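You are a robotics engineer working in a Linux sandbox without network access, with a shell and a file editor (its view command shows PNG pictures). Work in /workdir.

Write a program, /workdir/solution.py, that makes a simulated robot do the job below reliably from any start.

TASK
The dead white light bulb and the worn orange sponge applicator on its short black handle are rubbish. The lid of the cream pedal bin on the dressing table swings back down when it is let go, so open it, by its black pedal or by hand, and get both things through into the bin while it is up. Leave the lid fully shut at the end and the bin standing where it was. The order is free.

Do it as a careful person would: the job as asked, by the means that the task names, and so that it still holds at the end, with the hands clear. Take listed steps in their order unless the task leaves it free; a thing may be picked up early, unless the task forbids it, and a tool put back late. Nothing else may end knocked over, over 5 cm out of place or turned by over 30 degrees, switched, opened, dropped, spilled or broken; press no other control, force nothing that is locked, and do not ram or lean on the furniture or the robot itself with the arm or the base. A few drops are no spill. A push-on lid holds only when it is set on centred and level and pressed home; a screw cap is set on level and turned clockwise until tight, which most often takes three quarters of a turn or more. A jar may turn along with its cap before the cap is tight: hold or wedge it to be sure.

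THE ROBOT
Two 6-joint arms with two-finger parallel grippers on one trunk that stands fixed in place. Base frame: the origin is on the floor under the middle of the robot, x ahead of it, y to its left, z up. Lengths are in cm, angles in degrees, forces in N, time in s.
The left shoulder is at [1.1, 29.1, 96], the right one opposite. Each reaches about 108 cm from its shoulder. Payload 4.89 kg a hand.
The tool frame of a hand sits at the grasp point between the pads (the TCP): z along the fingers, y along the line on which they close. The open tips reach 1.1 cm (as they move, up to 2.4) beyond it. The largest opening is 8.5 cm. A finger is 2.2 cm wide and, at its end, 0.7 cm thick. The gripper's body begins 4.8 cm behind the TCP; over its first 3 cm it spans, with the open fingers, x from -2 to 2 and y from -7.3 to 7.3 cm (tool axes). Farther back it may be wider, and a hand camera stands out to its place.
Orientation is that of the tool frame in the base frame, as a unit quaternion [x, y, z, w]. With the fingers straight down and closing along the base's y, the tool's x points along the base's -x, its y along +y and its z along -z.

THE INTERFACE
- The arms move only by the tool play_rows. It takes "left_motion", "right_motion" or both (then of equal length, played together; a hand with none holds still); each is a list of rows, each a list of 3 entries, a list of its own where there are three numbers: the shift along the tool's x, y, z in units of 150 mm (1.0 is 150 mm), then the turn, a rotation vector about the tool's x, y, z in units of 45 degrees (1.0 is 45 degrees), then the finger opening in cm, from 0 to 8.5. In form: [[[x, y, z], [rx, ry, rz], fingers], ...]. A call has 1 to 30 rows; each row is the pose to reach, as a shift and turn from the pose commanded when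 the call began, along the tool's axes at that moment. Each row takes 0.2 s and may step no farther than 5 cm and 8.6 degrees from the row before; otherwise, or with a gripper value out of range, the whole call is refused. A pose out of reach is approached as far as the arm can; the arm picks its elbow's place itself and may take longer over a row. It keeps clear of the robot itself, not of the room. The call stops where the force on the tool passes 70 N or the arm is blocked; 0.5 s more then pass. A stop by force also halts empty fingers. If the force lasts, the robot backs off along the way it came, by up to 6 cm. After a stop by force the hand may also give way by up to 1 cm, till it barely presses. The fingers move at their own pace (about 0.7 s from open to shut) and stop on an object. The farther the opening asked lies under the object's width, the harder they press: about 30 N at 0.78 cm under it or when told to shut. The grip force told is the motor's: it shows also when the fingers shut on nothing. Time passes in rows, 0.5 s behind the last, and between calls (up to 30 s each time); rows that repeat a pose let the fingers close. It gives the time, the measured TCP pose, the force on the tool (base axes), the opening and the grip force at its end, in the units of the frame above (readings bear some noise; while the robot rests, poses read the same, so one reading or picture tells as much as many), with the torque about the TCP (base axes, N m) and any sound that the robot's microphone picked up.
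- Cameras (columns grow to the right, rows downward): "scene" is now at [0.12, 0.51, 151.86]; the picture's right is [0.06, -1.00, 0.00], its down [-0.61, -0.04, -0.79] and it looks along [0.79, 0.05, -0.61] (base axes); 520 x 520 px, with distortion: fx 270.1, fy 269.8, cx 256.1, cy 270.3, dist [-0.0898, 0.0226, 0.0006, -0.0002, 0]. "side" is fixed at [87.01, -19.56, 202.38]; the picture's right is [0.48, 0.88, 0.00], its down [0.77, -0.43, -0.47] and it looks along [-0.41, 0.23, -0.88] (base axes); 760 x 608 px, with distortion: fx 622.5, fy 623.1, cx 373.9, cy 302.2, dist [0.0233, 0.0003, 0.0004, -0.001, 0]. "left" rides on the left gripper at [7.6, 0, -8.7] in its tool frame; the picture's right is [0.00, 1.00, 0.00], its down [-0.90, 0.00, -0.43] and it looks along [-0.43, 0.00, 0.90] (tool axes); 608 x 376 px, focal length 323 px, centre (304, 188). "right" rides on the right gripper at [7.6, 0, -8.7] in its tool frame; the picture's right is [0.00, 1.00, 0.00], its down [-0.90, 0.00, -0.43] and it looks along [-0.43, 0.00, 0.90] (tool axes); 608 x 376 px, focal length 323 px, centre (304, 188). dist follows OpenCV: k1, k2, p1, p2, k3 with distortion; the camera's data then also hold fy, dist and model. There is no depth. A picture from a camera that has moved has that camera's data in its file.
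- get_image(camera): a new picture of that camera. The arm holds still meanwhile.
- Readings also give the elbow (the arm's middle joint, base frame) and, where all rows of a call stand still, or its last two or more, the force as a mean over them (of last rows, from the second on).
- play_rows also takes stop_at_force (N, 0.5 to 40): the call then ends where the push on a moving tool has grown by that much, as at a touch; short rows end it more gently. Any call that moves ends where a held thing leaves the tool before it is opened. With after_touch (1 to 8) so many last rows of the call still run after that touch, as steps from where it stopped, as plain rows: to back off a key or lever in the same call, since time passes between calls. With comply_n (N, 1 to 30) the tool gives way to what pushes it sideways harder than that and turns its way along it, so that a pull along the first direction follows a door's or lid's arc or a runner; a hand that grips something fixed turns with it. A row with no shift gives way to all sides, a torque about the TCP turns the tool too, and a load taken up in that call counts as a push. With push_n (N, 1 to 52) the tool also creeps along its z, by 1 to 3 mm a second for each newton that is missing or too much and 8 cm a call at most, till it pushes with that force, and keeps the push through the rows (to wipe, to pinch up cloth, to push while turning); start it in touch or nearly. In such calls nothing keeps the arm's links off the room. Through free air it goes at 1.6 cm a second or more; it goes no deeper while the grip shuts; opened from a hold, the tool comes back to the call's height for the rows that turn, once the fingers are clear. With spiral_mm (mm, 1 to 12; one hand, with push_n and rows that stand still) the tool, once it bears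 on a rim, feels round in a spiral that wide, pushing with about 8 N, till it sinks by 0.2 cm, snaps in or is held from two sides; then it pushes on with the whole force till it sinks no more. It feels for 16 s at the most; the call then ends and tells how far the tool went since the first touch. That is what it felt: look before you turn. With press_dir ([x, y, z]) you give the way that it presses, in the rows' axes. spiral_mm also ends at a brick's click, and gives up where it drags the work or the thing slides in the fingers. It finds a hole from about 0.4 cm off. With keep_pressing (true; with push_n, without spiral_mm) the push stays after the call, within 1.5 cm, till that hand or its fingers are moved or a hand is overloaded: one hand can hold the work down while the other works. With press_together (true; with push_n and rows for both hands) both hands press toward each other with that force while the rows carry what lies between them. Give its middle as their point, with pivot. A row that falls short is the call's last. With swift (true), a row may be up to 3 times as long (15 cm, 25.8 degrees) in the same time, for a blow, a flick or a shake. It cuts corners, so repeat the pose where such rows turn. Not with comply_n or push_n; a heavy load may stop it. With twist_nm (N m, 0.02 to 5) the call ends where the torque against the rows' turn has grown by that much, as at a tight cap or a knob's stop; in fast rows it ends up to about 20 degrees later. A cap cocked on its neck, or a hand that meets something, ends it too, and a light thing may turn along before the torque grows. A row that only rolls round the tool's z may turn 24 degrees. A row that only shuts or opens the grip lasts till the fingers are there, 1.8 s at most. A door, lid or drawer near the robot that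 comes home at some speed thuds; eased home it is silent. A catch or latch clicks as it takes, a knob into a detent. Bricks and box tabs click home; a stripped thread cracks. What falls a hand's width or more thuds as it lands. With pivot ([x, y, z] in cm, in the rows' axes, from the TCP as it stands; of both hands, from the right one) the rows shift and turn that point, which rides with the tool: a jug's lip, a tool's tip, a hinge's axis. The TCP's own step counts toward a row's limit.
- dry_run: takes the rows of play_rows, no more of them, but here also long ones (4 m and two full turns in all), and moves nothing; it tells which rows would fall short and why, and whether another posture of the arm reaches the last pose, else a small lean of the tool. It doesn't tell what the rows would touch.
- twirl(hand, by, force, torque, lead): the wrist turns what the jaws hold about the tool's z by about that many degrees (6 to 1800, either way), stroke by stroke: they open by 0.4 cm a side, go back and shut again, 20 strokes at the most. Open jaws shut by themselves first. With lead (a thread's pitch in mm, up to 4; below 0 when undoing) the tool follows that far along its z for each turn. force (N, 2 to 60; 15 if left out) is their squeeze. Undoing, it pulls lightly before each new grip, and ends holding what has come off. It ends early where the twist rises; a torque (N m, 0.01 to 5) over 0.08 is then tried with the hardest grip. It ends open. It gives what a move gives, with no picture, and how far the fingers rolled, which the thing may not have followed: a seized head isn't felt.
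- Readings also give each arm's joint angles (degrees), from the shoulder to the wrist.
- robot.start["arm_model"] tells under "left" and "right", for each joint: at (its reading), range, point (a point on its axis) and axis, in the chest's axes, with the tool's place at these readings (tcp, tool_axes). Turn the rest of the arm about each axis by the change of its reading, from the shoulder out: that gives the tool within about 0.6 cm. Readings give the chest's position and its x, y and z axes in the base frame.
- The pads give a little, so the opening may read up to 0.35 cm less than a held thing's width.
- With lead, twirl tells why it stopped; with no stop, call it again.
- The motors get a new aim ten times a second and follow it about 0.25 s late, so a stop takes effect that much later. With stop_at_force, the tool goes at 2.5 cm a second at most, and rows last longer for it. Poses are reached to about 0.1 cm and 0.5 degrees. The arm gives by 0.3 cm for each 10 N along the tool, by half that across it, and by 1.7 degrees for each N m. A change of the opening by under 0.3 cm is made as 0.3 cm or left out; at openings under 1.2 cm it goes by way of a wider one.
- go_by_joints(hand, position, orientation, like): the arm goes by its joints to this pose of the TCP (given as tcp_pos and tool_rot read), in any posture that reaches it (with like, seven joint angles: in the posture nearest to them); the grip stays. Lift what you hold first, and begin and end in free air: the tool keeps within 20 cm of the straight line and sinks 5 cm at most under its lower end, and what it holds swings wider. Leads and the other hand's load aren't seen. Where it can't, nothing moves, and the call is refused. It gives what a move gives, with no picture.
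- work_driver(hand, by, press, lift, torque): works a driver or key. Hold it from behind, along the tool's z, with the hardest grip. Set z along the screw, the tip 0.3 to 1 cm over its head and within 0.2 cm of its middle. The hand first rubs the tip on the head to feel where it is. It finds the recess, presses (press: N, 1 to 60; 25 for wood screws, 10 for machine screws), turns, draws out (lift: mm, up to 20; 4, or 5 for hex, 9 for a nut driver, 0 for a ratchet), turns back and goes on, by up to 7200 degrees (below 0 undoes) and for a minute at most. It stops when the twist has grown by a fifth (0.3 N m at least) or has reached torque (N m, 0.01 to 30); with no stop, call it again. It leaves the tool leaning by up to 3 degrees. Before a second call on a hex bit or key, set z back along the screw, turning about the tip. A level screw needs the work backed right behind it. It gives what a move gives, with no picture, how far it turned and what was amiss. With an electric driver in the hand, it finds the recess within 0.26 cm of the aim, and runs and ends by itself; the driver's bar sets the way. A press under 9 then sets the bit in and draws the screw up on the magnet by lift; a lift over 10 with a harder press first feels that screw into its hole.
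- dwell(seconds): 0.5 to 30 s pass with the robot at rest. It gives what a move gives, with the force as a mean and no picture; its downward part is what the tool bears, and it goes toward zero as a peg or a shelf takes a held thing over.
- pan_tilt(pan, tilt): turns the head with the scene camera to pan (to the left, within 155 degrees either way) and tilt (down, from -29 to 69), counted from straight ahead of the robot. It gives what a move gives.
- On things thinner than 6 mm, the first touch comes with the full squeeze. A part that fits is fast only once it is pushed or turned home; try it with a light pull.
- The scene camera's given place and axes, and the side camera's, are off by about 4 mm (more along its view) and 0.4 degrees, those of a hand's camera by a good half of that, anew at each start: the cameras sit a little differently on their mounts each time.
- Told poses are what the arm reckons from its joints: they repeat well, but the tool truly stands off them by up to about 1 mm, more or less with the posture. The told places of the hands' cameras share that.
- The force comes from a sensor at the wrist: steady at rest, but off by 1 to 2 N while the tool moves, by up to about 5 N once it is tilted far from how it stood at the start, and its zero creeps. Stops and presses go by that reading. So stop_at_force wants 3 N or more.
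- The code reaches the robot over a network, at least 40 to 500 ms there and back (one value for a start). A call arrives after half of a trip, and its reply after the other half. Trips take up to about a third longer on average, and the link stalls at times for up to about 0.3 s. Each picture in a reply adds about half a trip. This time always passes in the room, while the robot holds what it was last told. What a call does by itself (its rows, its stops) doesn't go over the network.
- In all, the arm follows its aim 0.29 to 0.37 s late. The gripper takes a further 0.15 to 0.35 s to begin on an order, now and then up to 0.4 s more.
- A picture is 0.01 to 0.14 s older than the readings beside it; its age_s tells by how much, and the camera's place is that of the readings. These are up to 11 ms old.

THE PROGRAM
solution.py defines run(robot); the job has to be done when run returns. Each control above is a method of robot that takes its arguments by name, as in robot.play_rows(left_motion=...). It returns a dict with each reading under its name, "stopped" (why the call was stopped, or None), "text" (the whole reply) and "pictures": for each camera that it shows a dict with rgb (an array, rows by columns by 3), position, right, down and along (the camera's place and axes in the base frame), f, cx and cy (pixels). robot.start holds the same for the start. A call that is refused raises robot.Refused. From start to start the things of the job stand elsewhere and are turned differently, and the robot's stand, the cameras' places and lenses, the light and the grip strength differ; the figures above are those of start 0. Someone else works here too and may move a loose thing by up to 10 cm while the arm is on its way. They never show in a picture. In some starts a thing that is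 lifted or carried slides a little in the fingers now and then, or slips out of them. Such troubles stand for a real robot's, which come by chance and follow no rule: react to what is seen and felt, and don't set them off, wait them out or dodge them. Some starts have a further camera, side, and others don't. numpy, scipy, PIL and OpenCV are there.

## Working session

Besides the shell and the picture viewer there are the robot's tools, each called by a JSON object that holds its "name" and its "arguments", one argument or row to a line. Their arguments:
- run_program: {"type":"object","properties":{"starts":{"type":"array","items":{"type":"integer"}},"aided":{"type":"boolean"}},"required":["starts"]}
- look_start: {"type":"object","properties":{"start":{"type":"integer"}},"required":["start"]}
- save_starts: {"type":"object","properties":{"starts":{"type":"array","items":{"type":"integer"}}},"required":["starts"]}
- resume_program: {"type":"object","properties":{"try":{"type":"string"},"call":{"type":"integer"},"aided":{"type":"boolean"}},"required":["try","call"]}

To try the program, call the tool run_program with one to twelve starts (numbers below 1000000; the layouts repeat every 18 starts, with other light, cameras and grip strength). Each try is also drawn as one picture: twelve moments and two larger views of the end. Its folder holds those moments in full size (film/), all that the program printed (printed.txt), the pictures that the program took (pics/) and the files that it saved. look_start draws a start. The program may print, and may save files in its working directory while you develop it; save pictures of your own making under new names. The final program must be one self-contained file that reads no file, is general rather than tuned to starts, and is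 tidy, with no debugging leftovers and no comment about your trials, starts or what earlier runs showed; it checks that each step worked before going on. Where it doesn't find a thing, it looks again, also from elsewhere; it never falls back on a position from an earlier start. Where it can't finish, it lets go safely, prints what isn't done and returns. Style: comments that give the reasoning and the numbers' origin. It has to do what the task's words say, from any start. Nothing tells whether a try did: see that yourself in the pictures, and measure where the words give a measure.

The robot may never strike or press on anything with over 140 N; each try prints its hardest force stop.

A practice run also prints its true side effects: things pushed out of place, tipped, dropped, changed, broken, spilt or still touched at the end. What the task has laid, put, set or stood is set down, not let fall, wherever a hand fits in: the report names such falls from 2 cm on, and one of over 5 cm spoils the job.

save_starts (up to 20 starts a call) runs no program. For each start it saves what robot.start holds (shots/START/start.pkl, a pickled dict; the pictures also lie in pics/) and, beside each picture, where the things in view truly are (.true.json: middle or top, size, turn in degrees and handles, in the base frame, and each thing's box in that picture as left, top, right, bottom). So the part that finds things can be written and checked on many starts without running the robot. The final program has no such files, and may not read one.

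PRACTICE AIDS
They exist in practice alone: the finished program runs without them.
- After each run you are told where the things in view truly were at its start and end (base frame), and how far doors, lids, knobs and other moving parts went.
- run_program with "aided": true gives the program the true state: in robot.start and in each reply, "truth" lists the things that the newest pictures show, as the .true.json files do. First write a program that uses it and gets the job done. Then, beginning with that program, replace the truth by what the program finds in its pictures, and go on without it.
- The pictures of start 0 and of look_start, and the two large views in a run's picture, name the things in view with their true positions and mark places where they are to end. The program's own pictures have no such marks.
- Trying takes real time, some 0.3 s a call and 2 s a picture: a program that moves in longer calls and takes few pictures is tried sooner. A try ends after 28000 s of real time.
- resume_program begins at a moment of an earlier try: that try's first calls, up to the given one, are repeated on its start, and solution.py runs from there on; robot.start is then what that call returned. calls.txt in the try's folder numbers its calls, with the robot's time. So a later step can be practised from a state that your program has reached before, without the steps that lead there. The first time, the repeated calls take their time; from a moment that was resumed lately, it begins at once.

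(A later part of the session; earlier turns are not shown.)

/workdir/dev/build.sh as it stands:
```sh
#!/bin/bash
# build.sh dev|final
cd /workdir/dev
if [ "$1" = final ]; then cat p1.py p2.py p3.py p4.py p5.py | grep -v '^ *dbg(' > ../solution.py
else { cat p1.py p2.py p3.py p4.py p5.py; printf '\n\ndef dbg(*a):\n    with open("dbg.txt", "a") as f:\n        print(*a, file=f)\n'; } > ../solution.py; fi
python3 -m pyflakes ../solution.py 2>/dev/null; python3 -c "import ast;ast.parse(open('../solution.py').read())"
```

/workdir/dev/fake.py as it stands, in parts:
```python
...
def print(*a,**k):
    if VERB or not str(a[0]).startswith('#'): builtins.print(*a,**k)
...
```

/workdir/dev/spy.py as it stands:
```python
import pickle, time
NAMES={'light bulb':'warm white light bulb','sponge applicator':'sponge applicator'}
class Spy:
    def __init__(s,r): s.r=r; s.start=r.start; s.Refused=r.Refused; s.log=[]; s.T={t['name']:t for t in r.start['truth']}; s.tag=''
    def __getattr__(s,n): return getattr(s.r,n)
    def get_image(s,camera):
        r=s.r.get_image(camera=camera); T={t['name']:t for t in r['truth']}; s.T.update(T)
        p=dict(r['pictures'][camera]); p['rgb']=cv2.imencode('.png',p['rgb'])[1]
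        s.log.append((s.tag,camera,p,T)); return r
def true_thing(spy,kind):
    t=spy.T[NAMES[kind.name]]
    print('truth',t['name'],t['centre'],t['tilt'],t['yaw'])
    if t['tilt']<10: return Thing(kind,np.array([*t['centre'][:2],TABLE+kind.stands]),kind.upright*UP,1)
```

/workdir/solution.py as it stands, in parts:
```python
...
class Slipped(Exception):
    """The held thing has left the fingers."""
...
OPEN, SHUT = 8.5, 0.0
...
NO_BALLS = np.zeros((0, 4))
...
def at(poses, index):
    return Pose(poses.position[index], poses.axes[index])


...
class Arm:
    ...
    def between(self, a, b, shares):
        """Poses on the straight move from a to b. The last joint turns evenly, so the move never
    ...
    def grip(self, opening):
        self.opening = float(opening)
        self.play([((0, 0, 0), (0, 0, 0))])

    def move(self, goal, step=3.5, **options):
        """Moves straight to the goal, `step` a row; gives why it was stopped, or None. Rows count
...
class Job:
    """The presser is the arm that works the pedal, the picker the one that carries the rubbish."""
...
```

{"name": "run_program", "arguments": {
  "starts": [61,59,65,66,67,68,69,70,71,72,73,74]
}}

```text
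start 61: the program ran to its end; ended at 246 s after 130 calls; force stops 0; side effects: none; picture: runs/010_start61/film.png
truly, at the start (base frame, cm): pedal bin lid middle [63.5, -1.9, 112.3], turned to -0.0 degrees (shut 0.0, open 94.0); sponge applicator middle [43.1, -26.6, 79.1], turned -49.0 degrees; pedal bin middle [63.6, -1.9, 93.2], turned -100.0 degrees; warm white light bulb middle [53.4, -46.6, 81.2], turned 1.0 degrees
truly, at the end (base frame, cm): pedal bin lid middle [63.5, -1.9, 112.3], turned to -0.0 degrees (shut 0.0, open 94.0); sponge applicator middle [66.0, 5.2, 80.0], turned 3.0 degrees; pedal bin middle [63.6, -1.9, 93.2], turned -100.0 degrees; warm white light bulb middle [69.0, -2.3, 80.8], turned 61.0 degrees
truly, parts that move: pedal bin lid turns from 0 (shut) to 94 (open) degrees: -0 at the start, -0 to 68.2 on the way, -0 at the end; pedal turns from 0 (shut) to 6 (open) degrees: -0 at the start, -0 to 6.5 on the way, -0 at the end; palette lid turns from 0 (shut) to 135 (open) degrees: -0 at the start, -0 to -0 on the way, -0 at the end; mirror head turns from 0 (shut) to 180 (open) degrees: -0 at the start, -0 to -0 on the way, -0 at the end; mirror light knob turns from 0 (shut) to 120 (open) degrees: 0 at the start, 0 to 0 on the way, 0 at the end; silver hair clip arm turns from 0 (shut) to 24 (open) degrees: -0 at the start, -0 to -0 on the way, -0 at the end; gold hair clip arm turns from 0 (shut) to 24 (open) degrees: -0 at the start, -0 to -0 on the way, -0 at the end; black hair clip arm turns from 0 (shut) to 24 (open) degrees: -0 at the start, -0 to -0 on the way, -0 at the end
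The light bulb is in the bin.
The sponge applicator slipped out of the fingers.
The sponge applicator slipped out of the fingers.
The sponge applicator is in the bin.
The lid is shut and the bin stands where it was.

start 59: the program ran to its end; ended at 143 s after 72 calls; force stops 0; side effects: none; picture: runs/010_start59/film.png
truly, at the start (base frame, cm): pedal bin lid middle [62.6, 18.5, 112.3], turned to -0.0 degrees (shut 0.0, open 94.0); sponge applicator middle [52.6, -22.2, 79.1], turned -7.0 degrees; pedal bin middle [62.7, 18.5, 93.2], turned -100.0 degrees; warm white light bulb middle [64.9, -24.0, 81.2], turned -78.0 degrees
truly, at the end (base frame, cm): pedal bin lid middle [62.6, 18.5, 112.3], turned to -0.0 degrees (shut 0.0, open 94.0); sponge applicator middle [57.8, 12.9, 80.0], turned -39.0 degrees; pedal bin middle [62.7, 18.5, 93.2], turned -100.0 degrees; warm white light bulb middle [68.3, 22.7, 82.8], turned -51.0 degrees
truly, parts that move: pedal bin lid turns from 0 (shut) to 94 (open) degrees: -0 at the start, -0 to 68.2 on the way, -0 at the end; pedal turns from 0 (shut) to 6 (open) degrees: -0 at the start, -0 to 6.5 on the way, -0 at the end; palette lid turns from 0 (shut) to 135 (open) degrees: -0 at the start, -0 to -0 on the way, -0 at the end; mirror light knob turns from 0 (shut) to 120 (open) degrees: 0 at the start, 0 to 0 on the way, 0 at the end; mirror head turns from 0 (shut) to 180 (open) degrees: -0 at the start, -0 to -0 on the way, -0 at the end
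The light bulb is in the bin.
The sponge applicator is in the bin.
The lid is shut and the bin stands where it was.

start 65: the program ran to its end; ended at 169 s after 77 calls; force stops 0; side effects: none; picture: runs/010_start65/film.png
truly, at the start (base frame, cm): pedal bin lid middle [59.2, 20.4, 112.3], turned to -0.0 degrees (shut 0.0, open 94.0); sponge applicator middle [54.4, -10.5, 79.1], turned -66.0 degrees; pedal bin middle [59.3, 20.3, 93.2], turned -148.0 degrees; warm white light bulb middle [55.8, -37.3, 81.2], turned 1.0 degrees
truly, at the end (base frame, cm): pedal bin lid middle [59.3, 20.4, 112.3], turned to -0.0 degrees (shut 0.0, open 94.0); sponge applicator middle [54.1, 14.1, 80.0], turned 70.0 degrees; pedal bin middle [59.3, 20.3, 93.2], turned -148.0 degrees; warm white light bulb middle [64.2, 16.8, 80.8], turned 51.0 degrees
truly, parts that move: pedal bin lid turns from 0 (shut) to 94 (open) degrees: -0 at the start, -0 to 68.2 on the way, -0 at the end; pedal turns from 0 (shut) to 6 (open) degrees: -0 at the start, -0 to 6.5 on the way, -0 at the end; palette lid turns from 0 (shut) to 135 (open) degrees: -0 at the start, -0 to -0 on the way, -0 at the end; mirror light knob turns from 0 (shut) to 120 (open) degrees: 0 at the start, 0 to 0 on the way, 0 at the end
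The light bulb is in the bin.
The sponge applicator is in the bin.
The lid is shut and the bin stands where it was.

start 66: the program ran to its end; ended at 172 s after 75 calls; force stops 0; side effects: none; picture: runs/010_start66/film.png
truly, at the start (base frame, cm): pedal bin lid middle [69.1, -1.6, 112.3], turned to -0.0 degrees (shut 0.0, open 94.0); sponge applicator middle [47.6, -38.6, 79.1], turned -78.0 degrees; pedal bin middle [69.1, -1.7, 93.2], turned -155.0 degrees; warm white light bulb middle [56.4, -42.6, 81.2], turned -70.0 degrees
truly, at the end (base frame, cm): pedal bin lid middle [69.1, -1.6, 112.3], turned to -0.0 degrees (shut 0.0, open 94.0); sponge applicator middle [76.0, 3.2, 80.0], turned 122.0 degrees; pedal bin middle [69.1, -1.7, 93.2], turned -155.0 degrees; warm white light bulb middle [62.6, -4.8, 82.9], turned -59.0 degrees
truly, parts that move: pedal bin lid turns from 0 (shut) to 94 (open) degrees: -0 at the start, -0 to 68.2 on the way, -0 at the end; pedal turns from 0 (shut) to 6 (open) degrees: -0 at the start, -0 to 6.5 on the way, -0 at the end; silver hair clip arm turns from 0 (shut) to 24 (open) degrees: -0 at the start, -0 to -0 on the way, -0 at the end; gold hair clip arm turns from 0 (shut) to 24 (open) degrees: -0 at the start, -0 to -0 on the way, -0 at the end; black hair clip arm turns from 0 (shut) to 24 (open) degrees: -0 at the start, -0 to -0 on the way, -0 at the end; mirror light knob turns from 0 (shut) to 120 (open) degrees: 0 at the start, 0 to 0 on the way, 0 at the end; palette lid turns from 0 (shut) to 135 (open) degrees: -0 at the start, -0 to -0 on the way, -0 at the end; mirror head turns from 0 (shut) to 180 (open) degrees: -0 at the start, -0 to -0 on the way, -0 at the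 end
The light bulb is in the bin.
The sponge applicator is in the bin.
The lid is shut and the bin stands where it was.

start 67: the program ran to its end; ended at 179 s after 78 calls; force stops 0; side effects: none; picture: runs/010_start67/film.png
truly, at the start (base frame, cm): pedal bin lid middle [67.8, 11.2, 112.3], turned to -0.0 degrees (shut 0.0, open 94.0); sponge applicator middle [61.3, -11.3, 79.1], turned -53.0 degrees; pedal bin middle [67.9, 11.1, 93.2], turned -126.0 degrees; warm white light bulb middle [52.3, -35.5, 81.2], turned -144.0 degrees
truly, at the end (base frame, cm): pedal bin lid middle [67.8, 11.2, 112.3], turned to -0.0 degrees (shut 0.0, open 94.0); sponge applicator middle [72.0, 17.7, 80.0], turned -121.0 degrees; pedal bin middle [67.9, 11.1, 93.2], turned -126.0 degrees; warm white light bulb middle [65.3, 6.3, 80.8], turned 121.0 degrees
truly, parts that move: pedal bin lid turns from 0 (shut) to 94 (open) degrees: -0 at the start, -0 to 68.2 on the way, -0 at the end; pedal turns from 0 (shut) to 6 (open) degrees: -0 at the start, -0 to 6.5 on the way, -0 at the end; palette lid turns from 0 (shut) to 135 (open) degrees: -0 at the start, -0 to -0 on the way, -0 at the end; mirror head turns from 0 (shut) to 180 (open) degrees: -0 at the start, -0 to -0 on the way, -0 at the end; silver hair clip arm turns from 0 (shut) to 24 (open) degrees: -0 at the start, -0 to -0 on the way, -0 at the end; mirror light knob turns from 0 (shut) to 120 (open) degrees: 0 at the start, 0 to 0 on the way, 0 at the end
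The light bulb is in the bin.
The sponge applicator is in the bin.
The lid is shut and the bin stands where it was.

start 68: the program ran to its end; ended at 163 s after 74 calls; force stops 0; side effects: none; picture: runs/010_start68/film.png
truly, at the start (base frame, cm): pedal bin lid middle [63.6, 12.1, 112.3], turned to -0.0 degrees (shut 0.0, open 94.0); sponge applicator middle [59.6, -39.3, 79.1], turned 157.0 degrees; pedal bin middle [63.7, 12.1, 93.2], turned -99.0 degrees; warm white light bulb middle [47.4, -13.4, 81.2], turned 23.0 degrees
truly, at the end (base frame, cm): pedal bin lid middle [63.6, 12.1, 112.3], turned to -0.0 degrees (shut 0.0, open 94.0); sponge applicator middle [73.1, 12.8, 80.0], turned 175.0 degrees; pedal bin middle [63.7, 12.1, 93.2], turned -99.0 degrees; warm white light bulb middle [58.7, 15.0, 80.8], turned -105.0 degrees
truly, parts that move: pedal bin lid turns from 0 (shut) to 94 (open) degrees: -0 at the start, -0 to 68.2 on the way, -0 at the end; pedal turns from 0 (shut) to 6 (open) degrees: -0 at the start, -0 to 6.5 on the way, -0 at the end; mirror light knob turns from 0 (shut) to 120 (open) degrees: 0 at the start, 0 to 0 on the way, 0 at the end; mirror head turns from 0 (shut) to 180 (open) degrees: -0 at the start, -0 to -0 on the way, -0 at the end; palette lid turns from 0 (shut) to 135 (open) degrees: -0 at the start, -0 to -0 on the way, -0 at the end
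The light bulb is in the bin.
The sponge applicator is in the bin.
The lid is shut and the bin stands where it was.

start 69: the program ran to its end; ended at 175 s after 74 calls; force stops 0; side effects: none; picture: runs/010_start69/film.png
truly, at the start (base frame, cm): pedal bin lid middle [64.3, 5.7, 112.3], turned to -0.0 degrees (shut 0.0, open 94.0); sponge applicator middle [62.1, -51.3, 79.1], turned 21.0 degrees; pedal bin middle [64.4, 5.7, 93.2], turned -102.0 degrees; warm white light bulb middle [47.9, -17.1, 81.2], turned -127.0 degrees
truly, at the end (base frame, cm): pedal bin lid middle [64.3, 5.7, 112.3], turned to -0.0 degrees (shut 0.0, open 94.0); sponge applicator middle [63.9, 14.1, 80.0], turned -155.0 degrees; pedal bin middle [64.4, 5.7, 93.2], turned -102.0 degrees; warm white light bulb middle [68.2, 0.7, 80.8], turned 46.0 degrees
truly, parts that move: pedal bin lid turns from 0 (shut) to 94 (open) degrees: -0 at the start, -0 to 68.2 on the way, -0 at the end; pedal turns from 0 (shut) to 6 (open) degrees: -0 at the start, -0 to 6.5 on the way, -0 at the end; mirror light knob turns from 0 (shut) to 120 (open) degrees: 0 at the start, 0 to 0 on the way, 0 at the end; silver hair clip arm turns from 0 (shut) to 24 (open) degrees: -0 at the start, -0 to -0 on the way, -0 at the end; mirror head turns from 0 (shut) to 180 (open) degrees: -0 at the start, -0 to -0 on the way, -0 at the end; palette lid turns from 0 (shut) to 135 (open) degrees: -0 at the start, -0 to -0 on the way, -0 at the end
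The light bulb is in the bin.
The sponge applicator is in the bin.
The lid is shut and the bin stands where it was.

start 70: the program ran to its end; ended at 168 s after 76 calls; force stops 0; side effects: none; picture: runs/010_start70/film.png
truly, at the start (base frame, cm): pedal bin lid middle [62.4, 17.8, 112.3], turned to -0.0 degrees (shut 0.0, open 94.0); sponge applicator middle [61.1, -16.6, 79.1], turned 61.0 degrees; pedal bin middle [62.4, 17.7, 93.2], turned -167.0 degrees; warm white light bulb middle [46.8, -9.5, 81.2], turned -92.0 degrees
truly, at the end (base frame, cm): pedal bin lid middle [62.4, 17.8, 112.3], turned to -0.0 degrees (shut 0.0, open 94.0); sponge applicator middle [53.0, 17.6, 80.1], turned -11.0 degrees; pedal bin middle [62.4, 17.7, 93.2], turned -167.0 degrees; warm white light bulb middle [66.9, 21.8, 80.8], turned -73.0 degrees
truly, parts that move: pedal bin lid turns from 0 (shut) to 94 (open) degrees: -0 at the start, -0 to 68.2 on the way, -0 at the end; pedal turns from 0 (shut) to 6 (open) degrees: -0 at the start, -0 to 6.5 on the way, -0 at the end; silver hair clip arm turns from 0 (shut) to 24 (open) degrees: -0 at the start, -0 to -0 on the way, -0 at the end; gold hair clip arm turns from 0 (shut) to 24 (open) degrees: -0 at the start, -0 to -0 on the way, -0 at the end; black hair clip arm turns from 0 (shut) to 24 (open) degrees: -0 at the start, -0 to -0 on the way, -0 at the end; mirror light knob turns from 0 (shut) to 120 (open) degrees: 0 at the start, 0 to 0 on the way, 0 at the end; mirror head turns from 0 (shut) to 180 (open) degrees: -0 at the start, -0 to -0 on the way, -0 at the end; palette lid turns from 0 (shut) to 135 (open) degrees: -0 at the start, -0 to -0 on the way, -0 at the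 end
The light bulb is in the bin.
The sponge applicator is in the bin.
The lid is shut and the bin stands where it was.

start 71: the program ran to its end; ended at 166 s after 74 calls; force stops 0; side effects: none; picture: runs/010_start71/film.png
truly, at the start (base frame, cm): pedal bin lid middle [63.3, 19.2, 112.3], turned to -0.0 degrees (shut 0.0, open 94.0); sponge applicator middle [52.0, -39.0, 79.1], turned 16.0 degrees; pedal bin middle [63.4, 19.2, 93.2], turned -97.0 degrees; warm white light bulb middle [53.4, -46.9, 81.2], turned 15.0 degrees
truly, at the end (base frame, cm): pedal bin lid middle [63.3, 19.2, 112.3], turned to -0.0 degrees (shut 0.0, open 94.0); sponge applicator middle [64.3, 18.8, 81.5], turned 166.0 degrees; pedal bin middle [63.4, 19.2, 93.2], turned -97.0 degrees; warm white light bulb middle [57.4, 19.7, 80.8], turned 82.0 degrees
truly, parts that move: pedal bin lid turns from 0 (shut) to 94 (open) degrees: -0 at the start, -0 to 68.2 on the way, -0 at the end; pedal turns from 0 (shut) to 6 (open) degrees: -0 at the start, -0 to 6.5 on the way, -0 at the end; palette lid turns from 0 (shut) to 135 (open) degrees: -0 at the start, -0 to -0 on the way, -0 at the end; mirror light knob turns from 0 (shut) to 120 (open) degrees: 0 at the start, 0 to 0 on the way, 0 at the end; mirror head turns from 0 (shut) to 180 (open) degrees: -0 at the start, -0 to -0 on the way, -0 at the end
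The light bulb is in the bin.
The sponge applicator is in the bin.
The lid is shut and the bin stands where it was.

start 72: the program ran to its end; ended at 159 s after 78 calls; force stops 0; side effects: none; picture: runs/010_start72/film.png
truly, at the start (base frame, cm): pedal bin lid middle [63.6, 6.1, 112.3], turned to -0.0 degrees (shut 0.0, open 94.0); sponge applicator middle [59.4, -18.2, 79.1], turned 148.0 degrees; pedal bin middle [63.6, 6.0, 93.2], turned -169.0 degrees; warm white light bulb middle [60.5, -28.4, 81.2], turned 90.0 degrees
truly, at the end (base frame, cm): pedal bin lid middle [63.6, 6.1, 112.3], turned to -0.0 degrees (shut 0.0, open 94.0); sponge applicator middle [57.6, 2.8, 80.0], turned -138.0 degrees; pedal bin middle [63.6, 6.0, 93.2], turned -169.0 degrees; warm white light bulb middle [65.2, -2.6, 80.8], turned -50.0 degrees
truly, parts that move: pedal bin lid turns from 0 (shut) to 94 (open) degrees: -0 at the start, -0 to 68.2 on the way, -0 at the end; pedal turns from 0 (shut) to 6 (open) degrees: -0 at the start, -0 to 6.5 on the way, -0 at the end; silver hair clip arm turns from 0 (shut) to 24 (open) degrees: -0 at the start, -0 to -0 on the way, -0 at the end; gold hair clip arm turns from 0 (shut) to 24 (open) degrees: -0 at the start, -0 to -0 on the way, -0 at the end; black hair clip arm turns from 0 (shut) to 24 (open) degrees: -0 at the start, -0 to -0 on the way, -0 at the end; palette lid turns from 0 (shut) to 135 (open) degrees: -0 at the start, -0 to -0 on the way, -0 at the end; mirror head turns from 0 (shut) to 180 (open) degrees: -0 at the start, -0 to -0 on the way, -0 at the end; mirror light knob turns from 0 (shut) to 120 (open) degrees: 0 at the start, 0 to 0 on the way, 0 at the end
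The light bulb is in the bin.
The sponge applicator is in the bin.
The lid is shut and the bin stands where it was.

start 73: the program ran to its end; ended at 168 s after 78 calls; force stops 0; side effects: none; picture: runs/010_start73/film.png
truly, at the start (base frame, cm): pedal bin lid middle [65.9, 10.9, 112.3], turned to -0.0 degrees (shut 0.0, open 94.0); sponge applicator middle [57.1, -53.1, 79.1], turned -118.0 degrees; pedal bin middle [65.9, 10.8, 93.2], turned -162.0 degrees; warm white light bulb middle [57.0, -39.7, 81.2], turned 85.0 degrees
truly, at the end (base frame, cm): pedal bin lid middle [65.9, 10.9, 112.3], turned to -0.0 degrees (shut 0.0, open 94.0); sponge applicator middle [70.7, 3.8, 80.0], turned 56.0 degrees; pedal bin middle [65.9, 10.8, 93.2], turned -162.0 degrees; warm white light bulb middle [69.4, 17.3, 80.8], turned 88.0 degrees
truly, parts that move: pedal bin lid turns from 0 (shut) to 94 (open) degrees: -0 at the start, -0 to 68.2 on the way, -0 at the end; pedal turns from 0 (shut) to 6 (open) degrees: -0 at the start, -0 to 6.5 on the way, -0 at the end; silver hair clip arm turns from 0 (shut) to 24 (open) degrees: -0 at the start, -0 to -0 on the way, -0 at the end; gold hair clip arm turns from 0 (shut) to 24 (open) degrees: -0 at the start, -0 to -0 on the way, -0 at the end; palette lid turns from 0 (shut) to 135 (open) degrees: -0 at the start, -0 to -0 on the way, -0 at the end; mirror light knob turns from 0 (shut) to 120 (open) degrees: 0 at the start, 0 to 0 on the way, 0 at the end
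The light bulb is in the bin.
The sponge applicator is in the bin.
The lid is shut and the bin stands where it was.

start 74: the program ran to its end; ended at 165 s after 76 calls; force stops 0; side effects: none; picture: runs/010_start74/film.png
truly, at the start (base frame, cm): pedal bin lid middle [57.4, 14.0, 112.3], turned to -0.0 degrees (shut 0.0, open 94.0); sponge applicator middle [43.7, -36.1, 79.1], turned 76.0 degrees; pedal bin middle [57.5, 13.9, 93.2], turned -140.0 degrees; warm white light bulb middle [62.7, -21.3, 81.2], turned -157.0 degrees
truly, at the end (base frame, cm): pedal bin lid middle [57.4, 14.0, 112.3], turned to -0.0 degrees (shut 0.0, open 94.0); sponge applicator middle [55.3, 19.7, 80.0], turned 2.0 degrees; pedal bin middle [57.5, 13.9, 93.2], turned -140.0 degrees; warm white light bulb middle [63.6, 13.3, 80.8], turned -98.0 degrees
truly, parts that move: pedal bin lid turns from 0 (shut) to 94 (open) degrees: -0 at the start, -0 to 68.2 on the way, -0 at the end; pedal turns from 0 (shut) to 6 (open) degrees: -0 at the start, -0 to 6.5 on the way, -0 at the end; mirror light knob turns from 0 (shut) to 120 (open) degrees: 0 at the start, 0 to 0 on the way, 0 at the end; mirror head turns from 0 (shut) to 180 (open) degrees: -0 at the start, -0 to -0 on the way, -0 at the end; palette lid turns from 0 (shut) to 135 (open) degrees: -0 at the start, -0 to -0 on the way, -0 at the end
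The light bulb is in the bin.
The sponge applicator is in the bin.
The lid is shut and the bin stands where it was.
```

```bash
cd /workdir/runs; grep -v '^cand' 010_start61/dbg.txt | cut -c1-150; echo; for d in 010_*; do echo $d $(grep -E '^(darker|tab|reseat|hover|grip)' $d/dbg.txt | sed -E 's/\[[^]]*\]//; s/([0-9]\.[0-9]{2})[0-9]+/\1/g' | tr '\n' ';'); done
```

```text
bin [0.66 0.65 0.43] [0.69 0.34 0.87]
bin [0.83] [0.65]
pedal 3.039999999999992 10.100000000000001
darker 1.6530321
hover [ 53.5 -46.6  78.8] 0.77
grip 2.67 36.8
carry [ 53.6  -46.69  99.22] 2.67 None
release [  0.   2. 103.] [ 0.25 -0.07 -0.97]
carry [ 54.61 -17.52 124.04] 2.67 None
carry [ 58.7    1.38 123.98] 2.67 None
pedal 3.039999999999992 10.200000000000001
carry [ 61.44   0.72 113.56] 2.67 None
carry [ 6.4170e+01 -2.0000e-02  1.0307e+02] 2.67 None
open heard: thud
hover [ 43.1 -26.6  80.4] 0.86
grip 0.0 28.8
hover [ 46.2 -32.1  80.4] 0.86
grip 3.47 36.7
carry [ 46.22 -32.01  92.69] 3.47 None
release [  2.   2. 101.] [ 0.25 -0.07 -0.97]
carry [ 47.11 -27.68  98.55] 0.0 stopped in row 4 (right hand): the held thing left the tool; the commanded pose is now the measured one
reseat 2.7
hover [ 52.1 -31.4  77.8] 0.83
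grip 3.53 36.7
carry [ 52.23 -31.28  92.52] 0.0 stopped in row 8 (right hand): the held thing left the tool; the commanded pose is now the measured one
reseat 2.8
hover [ 46.7 -31.5  77.8] 0.88
grip 3.47 36.9
carry [ 46.61 -31.5   94.44] 3.47 None
release [  2.   2. 101.] [ 0.25 -0.07 -0.97]
carry [ 49.91 -13.68 119.37] 3.47 None
carry [ 61.36   0.9  119.42] 3.47 None
pedal 3.049999999999997 13.200000000000001
carry [ 63.72   0.28 109.94] 3.47 None
carry [ 66.05  -0.3  100.94] 3.47 None
open heard: thud
tab 0.5171276 0.423974

010_start59 darker 1.76;hover 0.77;grip 2.64 34.3;hover 0.85;grip 3.44 34.0;tab 0.57 0.58;
010_start61 darker 1.65;hover 0.77;grip 2.67 36.8;hover 0.86;grip 0.0 28.8;hover 0.86;grip 3.47 36.7;reseat 2.7;hover 0.83;grip 3.53 36.7;reseat 2.8;hover 0.88;grip 3.47 36.9;tab 0.51 0.42;
010_start65 darker 2.10;hover 0.81;grip 2.68 36.9;hover 0.86;grip 3.44 37.2;tab 0.47 0.47;
010_start66 darker 1.70;hover 0.8;grip 2.69 36.2;hover 0.84;grip 3.43 36.3;tab 0.48 0.49;
010_start67 darker 1.71;hover 0.8;grip 2.67 21.9;hover 0.84;grip 3.51 20.6;tab 0.62 0.66;
010_start68 darker 1.70;hover 0.72;grip 2.65 28.0;hover 0.85;grip 3.51 27.2;tab 0.53 0.47;
010_start69 darker 1.68;hover 0.77;grip 2.75 27.7;hover 0.87;grip 3.43 27.0;tab 0.50 0.47;
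010_start70 darker 2.09;hover 0.8;grip 2.76 31.8;hover 0.87;grip 3.43 32.4;tab 0.28 0.33;
010_start71 darker 1.77;hover 0.77;grip 2.69 38.9;hover 0.86;grip 3.48 38.1;tab 0.53 0.56;
010_start72 darker 1.73;hover 0.72;grip 2.69 30.0;hover 0.85;grip 3.39 29.8;tab 0.54 0.56;
010_start73 darker 1.71;hover 0.77;grip 2.64 42.6;hover 0.83;grip 3.43 42.8;tab 0.40 0.41;
010_start74 darker 2.14;hover 0.83;grip 2.64 25.9;hover 0.85;grip 3.39 26.0;tab 0.39 0.46;
```

View /workdir/runs/010_start61/film.png

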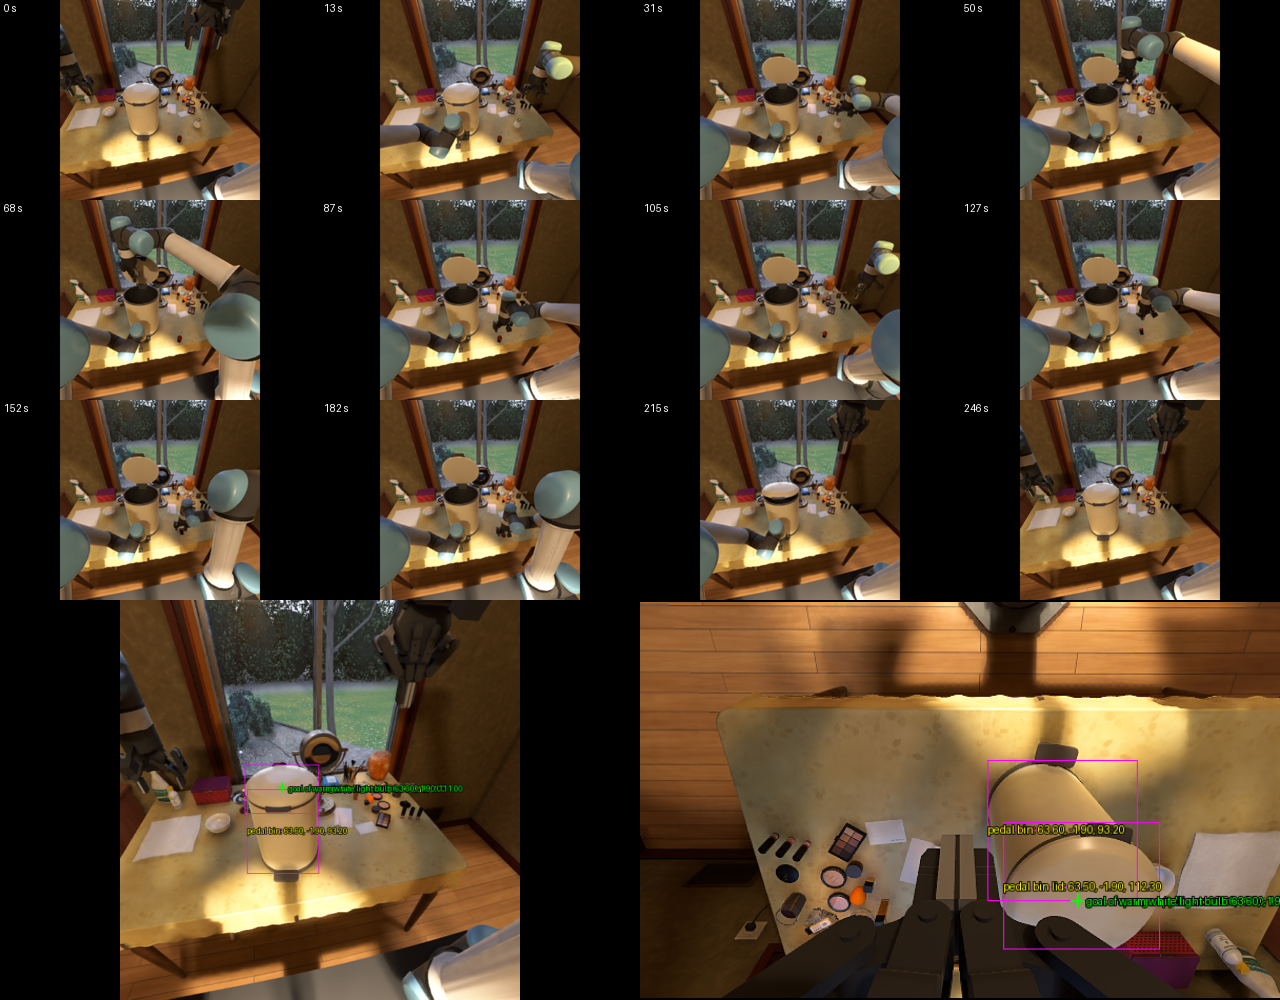

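```bash
cd /workdir/dev; cat > inj.py <<'E'

# ---- practice harness: lets go once during the carry
_go = Job.go
STATE = {"done": False}
def go_inj(self, arm, goal):
    if len(arm.load) and not STATE["done"]:
        which = int(abs(self.planner.bin.centre[0]) * 7 + abs(self.planner.bin.centre[1]) * 3) % 2
        is_bulb = len(arm.load) >= 8
        if is_bulb == (MODE["kind"] == "bulb"):
            STATE["done"] = True
            way = self.planner.way(arm, goal)
            for pose in way[:min(MODE["legs"], len(way) - 1)]:
                arm.move(pose)
            if MODE["legs"] == 0:
                arm.move(at(arm.between(arm.pose, way[0], [0.5]), 0))
            print("drop at", arm.pose.position.round(), "bin", self.planner.bin.centre)
            arm.load = NO_BALLS
            arm.grip(8.0); print(self.readings["text"].splitlines()[-1]); arm.grip(SHUT)
            raise Slipped("x")
    return _go(self, arm, goal)
Job.go = go_inj
_run = run
MODE = {}
def run(robot):
    b = [t for t in robot.start["truth"] if t["name"] == "pedal bin"] if isinstance(robot.start["truth"], list) else [robot.start["truth"]["pedal bin"]]
    x = round(b[0]["centre"][0], 1)
    MODE.update(PLAN.get(x, dict(kind="bulb", legs=1)))
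    _run(robot)
PLAN = {60.1: dict(kind="bulb", legs=0), 69.4: dict(kind="bulb", legs=1), 72.9: dict(kind="bulb", legs=2),
        67.7: dict(kind="sponge", legs=3), 71.4: dict(kind="sponge", legs=2), 67.9: dict(kind="bulb", legs=1)}
E
cat util.py | head -20; grep -n truth spy.py | head -5; ./build.sh dev; cp ../solution.py /tmp/good_dev.py
```

```text
import json,pickle,numpy as np,cv2
from PIL import Image
def load(s): return pickle.load(open(f'/workdir/shots/{s}/start.pkl','rb'))
def truth(s):
    T={}
    for c in ['scene','left','right','side']:
        try:
            for t in json.load(open(f'/workdir/shots/{s}/pics/000_{c}.true.json'))['things']: T[t['name']]=t
        except FileNotFoundError: pass
    return T
def loadpic(p):
    d=json.load(open(p[:-4]+'.json')); d['rgb']=np.array(Image.open(p).convert('RGB'))
    for k in ['position','right','down','along']: d[k]=np.array(d[k],float)
    return d
def project(p,X):
    X=np.asarray(X,float)-p['position']
    z=X@p['along']; x=X@p['right']/z; y=X@p['down']/z
    if 'dist' in p:
        k1,k2,p1,p2,k3=p['dist']; r=x*x+y*y; g=1+r*(k1+r*(k2+r*k3))
        x,y=x*g+2*p1*x*y+p2*(r+2*x*x), y*g+p1*(r+2*y*y)+2*p2*x*y
4:    def __init__(s,r): s.r=r; s.start=r.start; s.Refused=r.Refused; s.log=[]; s.T={t['name']:t for t in r.start['truth']}; s.tag=''
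7:        r=s.r.get_image(camera=camera); T={t['name']:t for t in r['truth']}; s.T.update(T)
12:    print('truth',t['name'],t['centre'],t['tilt'],t['yaw'])
```

```bash
cd /workdir/dev; cat inj.py >> ../solution.py
```

```text
(no output)
```

{"name": "run_program", "arguments": {
  "starts": [3,4,6,8,10,13],
  "aided": true
}}

```text
start 3: the program ran to its end; ended at 179 s after 95 calls; force stops 0; side effects: none; picture: runs/011_start3/film.png
truly, at the start (base frame, cm): pedal bin lid middle [60.0, 8.9, 112.3], turned to -0.0 degrees (shut 0.0, open 94.0); sponge applicator middle [47.9, -39.1, 79.1], turned -48.0 degrees; pedal bin middle [60.1, 8.9, 93.2], turned -124.0 degrees; warm white light bulb middle [60.5, -42.0, 81.2], turned 108.0 degrees
truly, at the end (base frame, cm): pedal bin lid middle [60.0, 8.9, 112.3], turned to -0.0 degrees (shut 0.0, open 94.0); sponge applicator middle [51.7, 8.4, 80.0], turned -61.0 degrees; pedal bin middle [60.1, 8.9, 93.2], turned -124.0 degrees; warm white light bulb middle [66.5, 7.7, 80.8], turned 97.0 degrees
truly, parts that move: pedal bin lid turns from 0 (shut) to 94 (open) degrees: -0 at the start, -0 to 68.2 on the way, -0 at the end; pedal turns from 0 (shut) to 6 (open) degrees: -0 at the start, -0 to 6.5 on the way, -0 at the end; palette lid turns from 0 (shut) to 135 (open) degrees: -0 at the start, -0 to -0 on the way, -0 at the end; mirror head turns from 0 (shut) to 180 (open) degrees: -0 at the start, -0 to -0 on the way, -0 at the end; mirror light knob turns from 0 (shut) to 120 (open) degrees: 0 at the start, 0 to 0 on the way, 0 at the end
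drop at [ 56. -25. 111.] bin [59.75  8.75  0.  ]
heard: thud
The light bulb slipped out of the fingers.
The sponge applicator is in the bin.
The light bulb is in the bin.
The lid is shut and the bin stands where it was.

start 4: the program ran to its end; ended at 204 s after 94 calls; force stops 0; side effects: none; picture: runs/011_start4/film.png
truly, at the start (base frame, cm): pedal bin lid middle [69.3, 3.1, 112.3], turned to -0.0 degrees (shut 0.0, open 94.0); sponge applicator middle [56.3, -27.1, 79.1], turned 177.0 degrees; pedal bin middle [69.4, 3.0, 93.2], turned -144.0 degrees; warm white light bulb middle [57.4, -36.4, 81.2], turned -89.0 degrees
truly, at the end (base frame, cm): pedal bin lid middle [69.3, 3.1, 112.3], turned to -0.0 degrees (shut 0.0, open 94.0); sponge applicator middle [69.7, 12.8, 80.1], turned -92.0 degrees; pedal bin middle [69.4, 3.0, 93.2], turned -144.0 degrees; warm white light bulb middle [74.1, 6.8, 80.8], turned -22.0 degrees
truly, parts that move: pedal bin lid turns from 0 (shut) to 94 (open) degrees: -0 at the start, -0 to 68.2 on the way, -0 at the end; pedal turns from 0 (shut) to 6 (open) degrees: -0 at the start, -0 to 6.5 on the way, -0 at the end; silver hair clip arm turns from 0 (shut) to 24 (open) degrees: -0 at the start, -0 to -0 on the way, -0 at the end; mirror light knob turns from 0 (shut) to 120 (open) degrees: 0 at the start, 0 to 0 on the way, 0 at the end; gold hair clip arm turns from 0 (shut) to 24 (open) degrees: -0 at the start, -0 to -0 on the way, -0 at the end; palette lid turns from 0 (shut) to 135 (open) degrees: -0 at the start, -0 to -0 on the way, -0 at the end; mirror head turns from 0 (shut) to 180 (open) degrees: -0 at the start, -0 to -0 on the way, -0 at the end
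drop at [ 58. -18. 124.] bin [69.75  3.    0.  ]
heard: thud
The light bulb slipped out of the fingers.
The sponge applicator is in the bin.
The light bulb is in the bin.
The lid is shut and the bin stands where it was.

start 6: the program ran to its end; ended at 209 s after 104 calls; force stops 0; side effects: none; picture: runs/011_start6/film.png
truly, at the start (base frame, cm): pedal bin lid middle [72.8, 4.1, 112.3], turned to -0.0 degrees (shut 0.0, open 94.0); sponge applicator middle [60.1, -22.9, 79.1], turned -99.0 degrees; pedal bin middle [72.9, 4.0, 93.2], turned -136.0 degrees; warm white light bulb middle [60.4, -42.0, 81.2], turned -164.0 degrees
truly, at the end (base frame, cm): pedal bin lid middle [72.8, 4.1, 112.3], turned to -0.0 degrees (shut 0.0, open 94.0); sponge applicator middle [77.0, -2.8, 80.0], turned 171.0 degrees; pedal bin middle [72.9, 4.0, 93.2], turned -136.0 degrees; warm white light bulb middle [69.5, 8.5, 80.8], turned -157.0 degrees
truly, parts that move: pedal bin lid turns from 0 (shut) to 94 (open) degrees: -0 at the start, -0 to 68.2 on the way, -0 at the end; pedal turns from 0 (shut) to 6 (open) degrees: -0 at the start, -0 to 6.5 on the way, -0 at the end; silver hair clip arm turns from 0 (shut) to 24 (open) degrees: -0 at the start, -0 to -0 on the way, -0 at the end; palette lid turns from 0 (shut) to 135 (open) degrees: -0 at the start, -0 to -0 on the way, -0 at the end; mirror light knob turns from 0 (shut) to 120 (open) degrees: 0 at the start, 0 to 0 on the way, 0 at the end; mirror head turns from 0 (shut) to 180 (open) degrees: -0 at the start, -0 to -0 on the way, -0 at the end; face powder compact lid turns from 0 (shut) to 130 (open) degrees: -0 at the start, -0 to -0 on the way, -0 at the end
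The sponge applicator is in the bin.
drop at [ 60.  -8. 124.] bin [73.25  4.    0.  ]
heard: thud
The light bulb slipped out of the fingers.
The light bulb is in the bin.
The lid is shut and the bin stands where it was.

start 8: the program ran to its end; ended at 186 s after 91 calls; force stops 0; side effects: none; picture: runs/011_start8/film.png
truly, at the start (base frame, cm): pedal bin lid middle [67.6, 12.4, 112.3], turned to -0.0 degrees (shut 0.0, open 94.0); sponge applicator middle [60.6, -11.6, 79.1], turned -23.0 degrees; pedal bin middle [67.7, 12.3, 93.2], turned -142.0 degrees; warm white light bulb middle [59.8, -27.2, 81.2], turned 150.0 degrees
truly, at the end (base frame, cm): pedal bin lid middle [67.6, 12.4, 112.3], turned to -0.0 degrees (shut 0.0, open 94.0); sponge applicator middle [66.5, 20.4, 80.0], turned 17.0 degrees; pedal bin middle [67.7, 12.3, 93.2], turned -142.0 degrees; warm white light bulb middle [72.3, 9.4, 80.8], turned -36.0 degrees
truly, parts that move: pedal bin lid turns from 0 (shut) to 94 (open) degrees: -0 at the start, -0 to 68.2 on the way, -0 at the end; pedal turns from 0 (shut) to 6 (open) degrees: -0 at the start, -0 to 6.5 on the way, -0 at the end; palette lid turns from 0 (shut) to 135 (open) degrees: -0 at the start, -0 to -0 on the way, -0 at the end; mirror light knob turns from 0 (shut) to 120 (open) degrees: 0 at the start, 0 to 0 on the way, 0 at the end
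The light bulb is in the bin.
drop at [ 56.   8. 118.] bin [67.5  12.25  0.  ]
heard: thud
The sponge applicator slipped out of the fingers.
Trouble: the right hand didn't get where it was sent (None).
The lid is shut and the bin stands where it was.
Not done: the sponge applicator isn't known to be in the bin.

start 10: the program ran to its end; ended at 206 s after 106 calls; force stops 0; side effects: applicator on the floor; picture: runs/011_start10/film.png
truly, at the start (base frame, cm): pedal bin lid middle [71.4, 19.7, 112.3], turned to -0.0 degrees (shut 0.0, open 94.0); sponge applicator middle [61.0, -42.4, 79.1], turned 48.0 degrees; pedal bin middle [71.4, 19.6, 93.2], turned -173.0 degrees; warm white light bulb middle [52.6, -7.9, 81.2], turned -90.0 degrees
truly, at the end (base frame, cm): pedal bin lid middle [71.4, 19.7, 112.3], turned to -0.0 degrees (shut 0.0, open 94.0); sponge applicator middle [52.9, 19.2, 1.6], turned -125.0 degrees; pedal bin middle [71.4, 19.6, 93.2], turned -173.0 degrees; warm white light bulb middle [77.5, 19.8, 80.8], turned -92.0 degrees
truly, parts that move: pedal bin lid turns from 0 (shut) to 94 (open) degrees: -0 at the start, -0 to 68.2 on the way, -0 at the end; pedal turns from 0 (shut) to 6 (open) degrees: -0 at the start, -0 to 6.5 on the way, -0 at the end; silver hair clip arm turns from 0 (shut) to 24 (open) degrees: -0 at the start, -0 to -0 on the way, -0 at the end; gold hair clip arm turns from 0 (shut) to 24 (open) degrees: -0 at the start, -0 to -0 on the way, -0 at the end; black hair clip arm turns from 0 (shut) to 24 (open) degrees: -0 at the start, -0 to -0 on the way, -0 at the end; palette lid turns from 0 (shut) to 135 (open) degrees: -0 at the start, -0 to -0 on the way, -0 at the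 end
The light bulb is in the bin.
drop at [ 54.  12. 118.] bin [71.25 18.75  0.  ]
heard: thud, thud
The sponge applicator slipped out of the fingers.
Trouble: the right hand didn't get where it was sent (None).
The lid is shut and the bin stands where it was.
Not done: the sponge applicator isn't known to be in the bin.

start 13: the program ran to its end; ended at 208 s after 112 calls; force stops 0; side effects: none; picture: runs/011_start13/film.png
truly, at the start (base frame, cm): pedal bin lid middle [67.8, 11.1, 112.3], turned to -0.0 degrees (shut 0.0, open 94.0); sponge applicator middle [61.3, -11.3, 79.1], turned -53.0 degrees; pedal bin middle [67.9, 11.1, 93.2], turned -126.0 degrees; warm white light bulb middle [52.3, -35.5, 81.2], turned -144.0 degrees
truly, at the end (base frame, cm): pedal bin lid middle [67.8, 11.1, 112.3], turned to -0.0 degrees (shut 0.0, open 94.0); sponge applicator middle [61.7, 8.8, 80.0], turned -59.0 degrees; pedal bin middle [67.9, 11.1, 93.2], turned -126.0 degrees; warm white light bulb middle [50.3, 8.4, 78.4], turned -160.0 degrees
truly, parts that move: pedal bin lid turns from 0 (shut) to 94 (open) degrees: -0 at the start, -0 to 68.2 on the way, -0 at the end; pedal turns from 0 (shut) to 6 (open) degrees: -0 at the start, -0 to 6.5 on the way, -0 at the end; palette lid turns from 0 (shut) to 135 (open) degrees: -0 at the start, -0 to -0 on the way, -0 at the end; mirror light knob turns from 0 (shut) to 120 (open) degrees: 0 at the start, 0 to 0 on the way, 0 at the end; mirror head turns from 0 (shut) to 180 (open) degrees: -0 at the start, -0 to -0 on the way, -0 at the end; silver hair clip arm turns from 0 (shut) to 24 (open) degrees: -0 at the start, -0 to -0 on the way, -0 at the end
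drop at [ 55.  -0. 124.] bin [68.5 11.   0. ]
heard: thud
The light bulb slipped out of the fingers.
The sponge applicator is in the bin.
The lid is shut and the bin stands where it was.
Not done: the light bulb isn't known to be in the bin.
```

```bash
cd /workdir/runs; for s in 8 10 13; do echo == $s; grep -vE '^(carry|release|pedal|bin|open)' 011_start$s/dbg.txt | cut -c1-170 | tail -n +7; done; tail -25 011_start8/calls.txt | head -14
```

```text
== 8
cand sponge applicator (30, 40) [([60.1, -11.8, 80.4], -1, 0.9), ([60.1, -11.8, 80.4], -1, 0.9), ([61.5, -10.9, 77.8], 0, 0.57)]
cand sponge applicator 14 [([60.2, -11.6, 80.4], -1, 0.9), ([60.2, -11.6, 80.4], -1, 0.9), ([61.9, -11.3, 77.8], 0, 0.45)]
hover [ 60.3 -11.6  80.4] 0.88
grip 3.52 26.2
cand sponge applicator (30, 40) [([86.3, -57.9, 77.8], 0, 0.35), ([86.4, -57.7, 77.8], 0, 0.35), ([84.5, -56.5, 77.8], 0, 0.34)]
cand sponge applicator (30, 40) [([80.8, -42.7, 77.8], 0, 0.36), ([80.6, -42.4, 77.8], 0, 0.35), ([41.3, 30.4, 77.8], 0, 0.25)]
cand sponge applicator (30, 40) [([69.5, -73.5, 77.8], 0, 0.36), ([84.1, -57.8, 77.8], 0, 0.32), ([74.3, -73.5, 77.8], 0, 0.31)]
cand sponge applicator (30, 40) [([46.7, -18.3, 77.8], 0, 0.31), ([46.4, -21.2, 77.8], 0, 0.3), ([46.5, -22.4, 77.8], 0, 0.26)]
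tab 0.54653317 0.511669
== 10
cand sponge applicator (30, 40) [([60.6, -42.2, 80.4], -1, 0.76), ([62.4, -43.6, 77.8], 0, 0.56), ([86.0, -53.9, 77.8], 0, 0.4)]
cand sponge applicator 14 [([60.7, -42.4, 80.4], -1, 0.92), ([60.7, -42.4, 80.4], -1, 0.92), ([62.3, -42.1, 77.8], 0, 0.47)]
hover [ 60.7 -42.4  80.4] 0.87
grip 0.0 14.4
cand sponge applicator (30, 40) [([68.8, -39.0, 80.4], -1, 0.94), ([68.8, -39.0, 80.4], -1, 0.94), ([71.1, -40.2, 77.8], 0, 0.77)]
cand sponge applicator 14 [([68.8, -39.1, 80.4], -1, 0.92), ([68.8, -39.1, 80.4], -1, 0.92), ([68.8, -39.1, 80.4], -1, 0.92)]
hover [ 68.9 -39.1  80.4] 0.88
grip 3.44 19.9
cand sponge applicator (30, 40) [([86.1, -53.6, 77.8], 0, 0.38), ([86.7, -53.1, 77.8], 0, 0.37), ([84.3, -52.6, 77.8], 0, 0.36)]
cand sponge applicator (30, 40) [([81.4, -38.0, 77.8], 0, 0.34), ([81.2, -37.8, 77.8], 0, 0.32), ([81.2, -37.8, 77.8], 0, 0.32)]
cand sponge applicator (30, 40) [([70.0, -71.7, 77.8], 0, 0.4), ([70.0, -71.7, 77.8], 0, 0.4), ([69.7, -68.7, 77.8], 0, 0.34)]
cand sponge applicator (30, 40) [([46.8, -13.0, 77.8], 0, 0.32), ([46.8, -12.8, 77.8], 0, 0.32), ([86.5, -53.3, 77.8], 0, 0.28)]
tab 0.3241896 0.34988758
== 13
cand sponge applicator (30, 40) [([61.0, -11.6, 80.4], -1, 0.86), ([62.4, -10.5, 77.8], 0, 0.58), ([40.6, -19.6, 77.8], 0, 0.38)]
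cand sponge applicator 14 [([61.1, -11.4, 80.4], -1, 0.9), ([61.1, -11.4, 80.4], -1, 0.9), ([62.7, -11.0, 77.8], 0, 0.45)]
cand light bulb 14 [([47.7, -16.7, 78.9], 0, 0.19), ([50.9, -9.1, 78.9], 0, 0.19), ([47.5, -9.8, 78.9], 0, 0.18)]
hover [ 61.1 -11.4  80.4] 0.85
grip 3.51 26.1
cand light bulb (30, 40) [([50.4, 6.8, 78.9], 0, 0.4), ([50.4, 6.8, 78.9], 0, 0.4), ([76.5, -44.6, 78.9], 0, 0.38)]
cand light bulb 14 [([51.5, 6.2, 78.9], 0, 0.79), ([51.5, 6.2, 78.9], 0, 0.79), ([51.6, 6.3, 78.9], 0, 0.71)]
cand light bulb (30, 40) [([50.7, 6.8, 78.9], 0, 0.42), ([76.8, -44.9, 78.9], 0, 0.39), ([50.1, 6.9, 78.8], 1, 0.33)]
cand light bulb 14 [([51.5, 6.3, 78.9], 0, 0.8), ([51.5, 6.3, 78.9], 0, 0.8), ([46.0, 3.8, 78.9], 0, 0.33)]
cand light bulb (30, 40) [([50.5, 6.6, 78.9], 0, 0.42), ([50.1, 6.9, 78.9], 0, 0.38), ([76.8, -44.9, 78.9], 0, 0.36)]
cand light bulb 14 [([51.5, 6.1, 78.9], 0, 0.8), ([51.5, 6.1, 78.9], 0, 0.8), ([51.4, 6.2, 78.9], 1, 0.3)]
cand light bulb (30, 40) [([50.7, 6.7, 78.9], 0, 0.39), ([76.6, -44.8, 78.9], 0, 0.37), ([73.8, -33.2, 78.9], 0, 0.33)]
cand light bulb 14 [([51.5, 6.2, 78.9], 0, 0.77), ([51.5, 6.2, 78.9], 0, 0.77), ([45.9, 4.1, 78.9], 0, 0.35)]
cand light bulb (30, 40) [([50.3, 6.7, 78.9], 0, 0.41), ([76.8, -44.9, 78.9], 0, 0.4), ([50.1, 6.8, 78.9], 0, 0.38)]
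cand light bulb 14 [([51.5, 6.2, 78.9], 0, 0.79), ([51.6, 6.3, 78.9], 0, 0.72), ([45.8, 4.2, 78.9], 0, 0.33)]
tab 0.6272978 0.6648753
67 123.8 s get_image
68 126.2 s play_rows
69 126.4 s get_image
70 129.8 s play_rows
71 130.0 s get_image
72 132.4 s play_rows
73 132.6 s get_image
74 136.9 s play_rows
75 137.1 s get_image
76 139.5 s play_rows
77 139.7 s get_image
78 144.6 s play_rows
79 148.4 s play_rows
80 153.1 s play_rows
```

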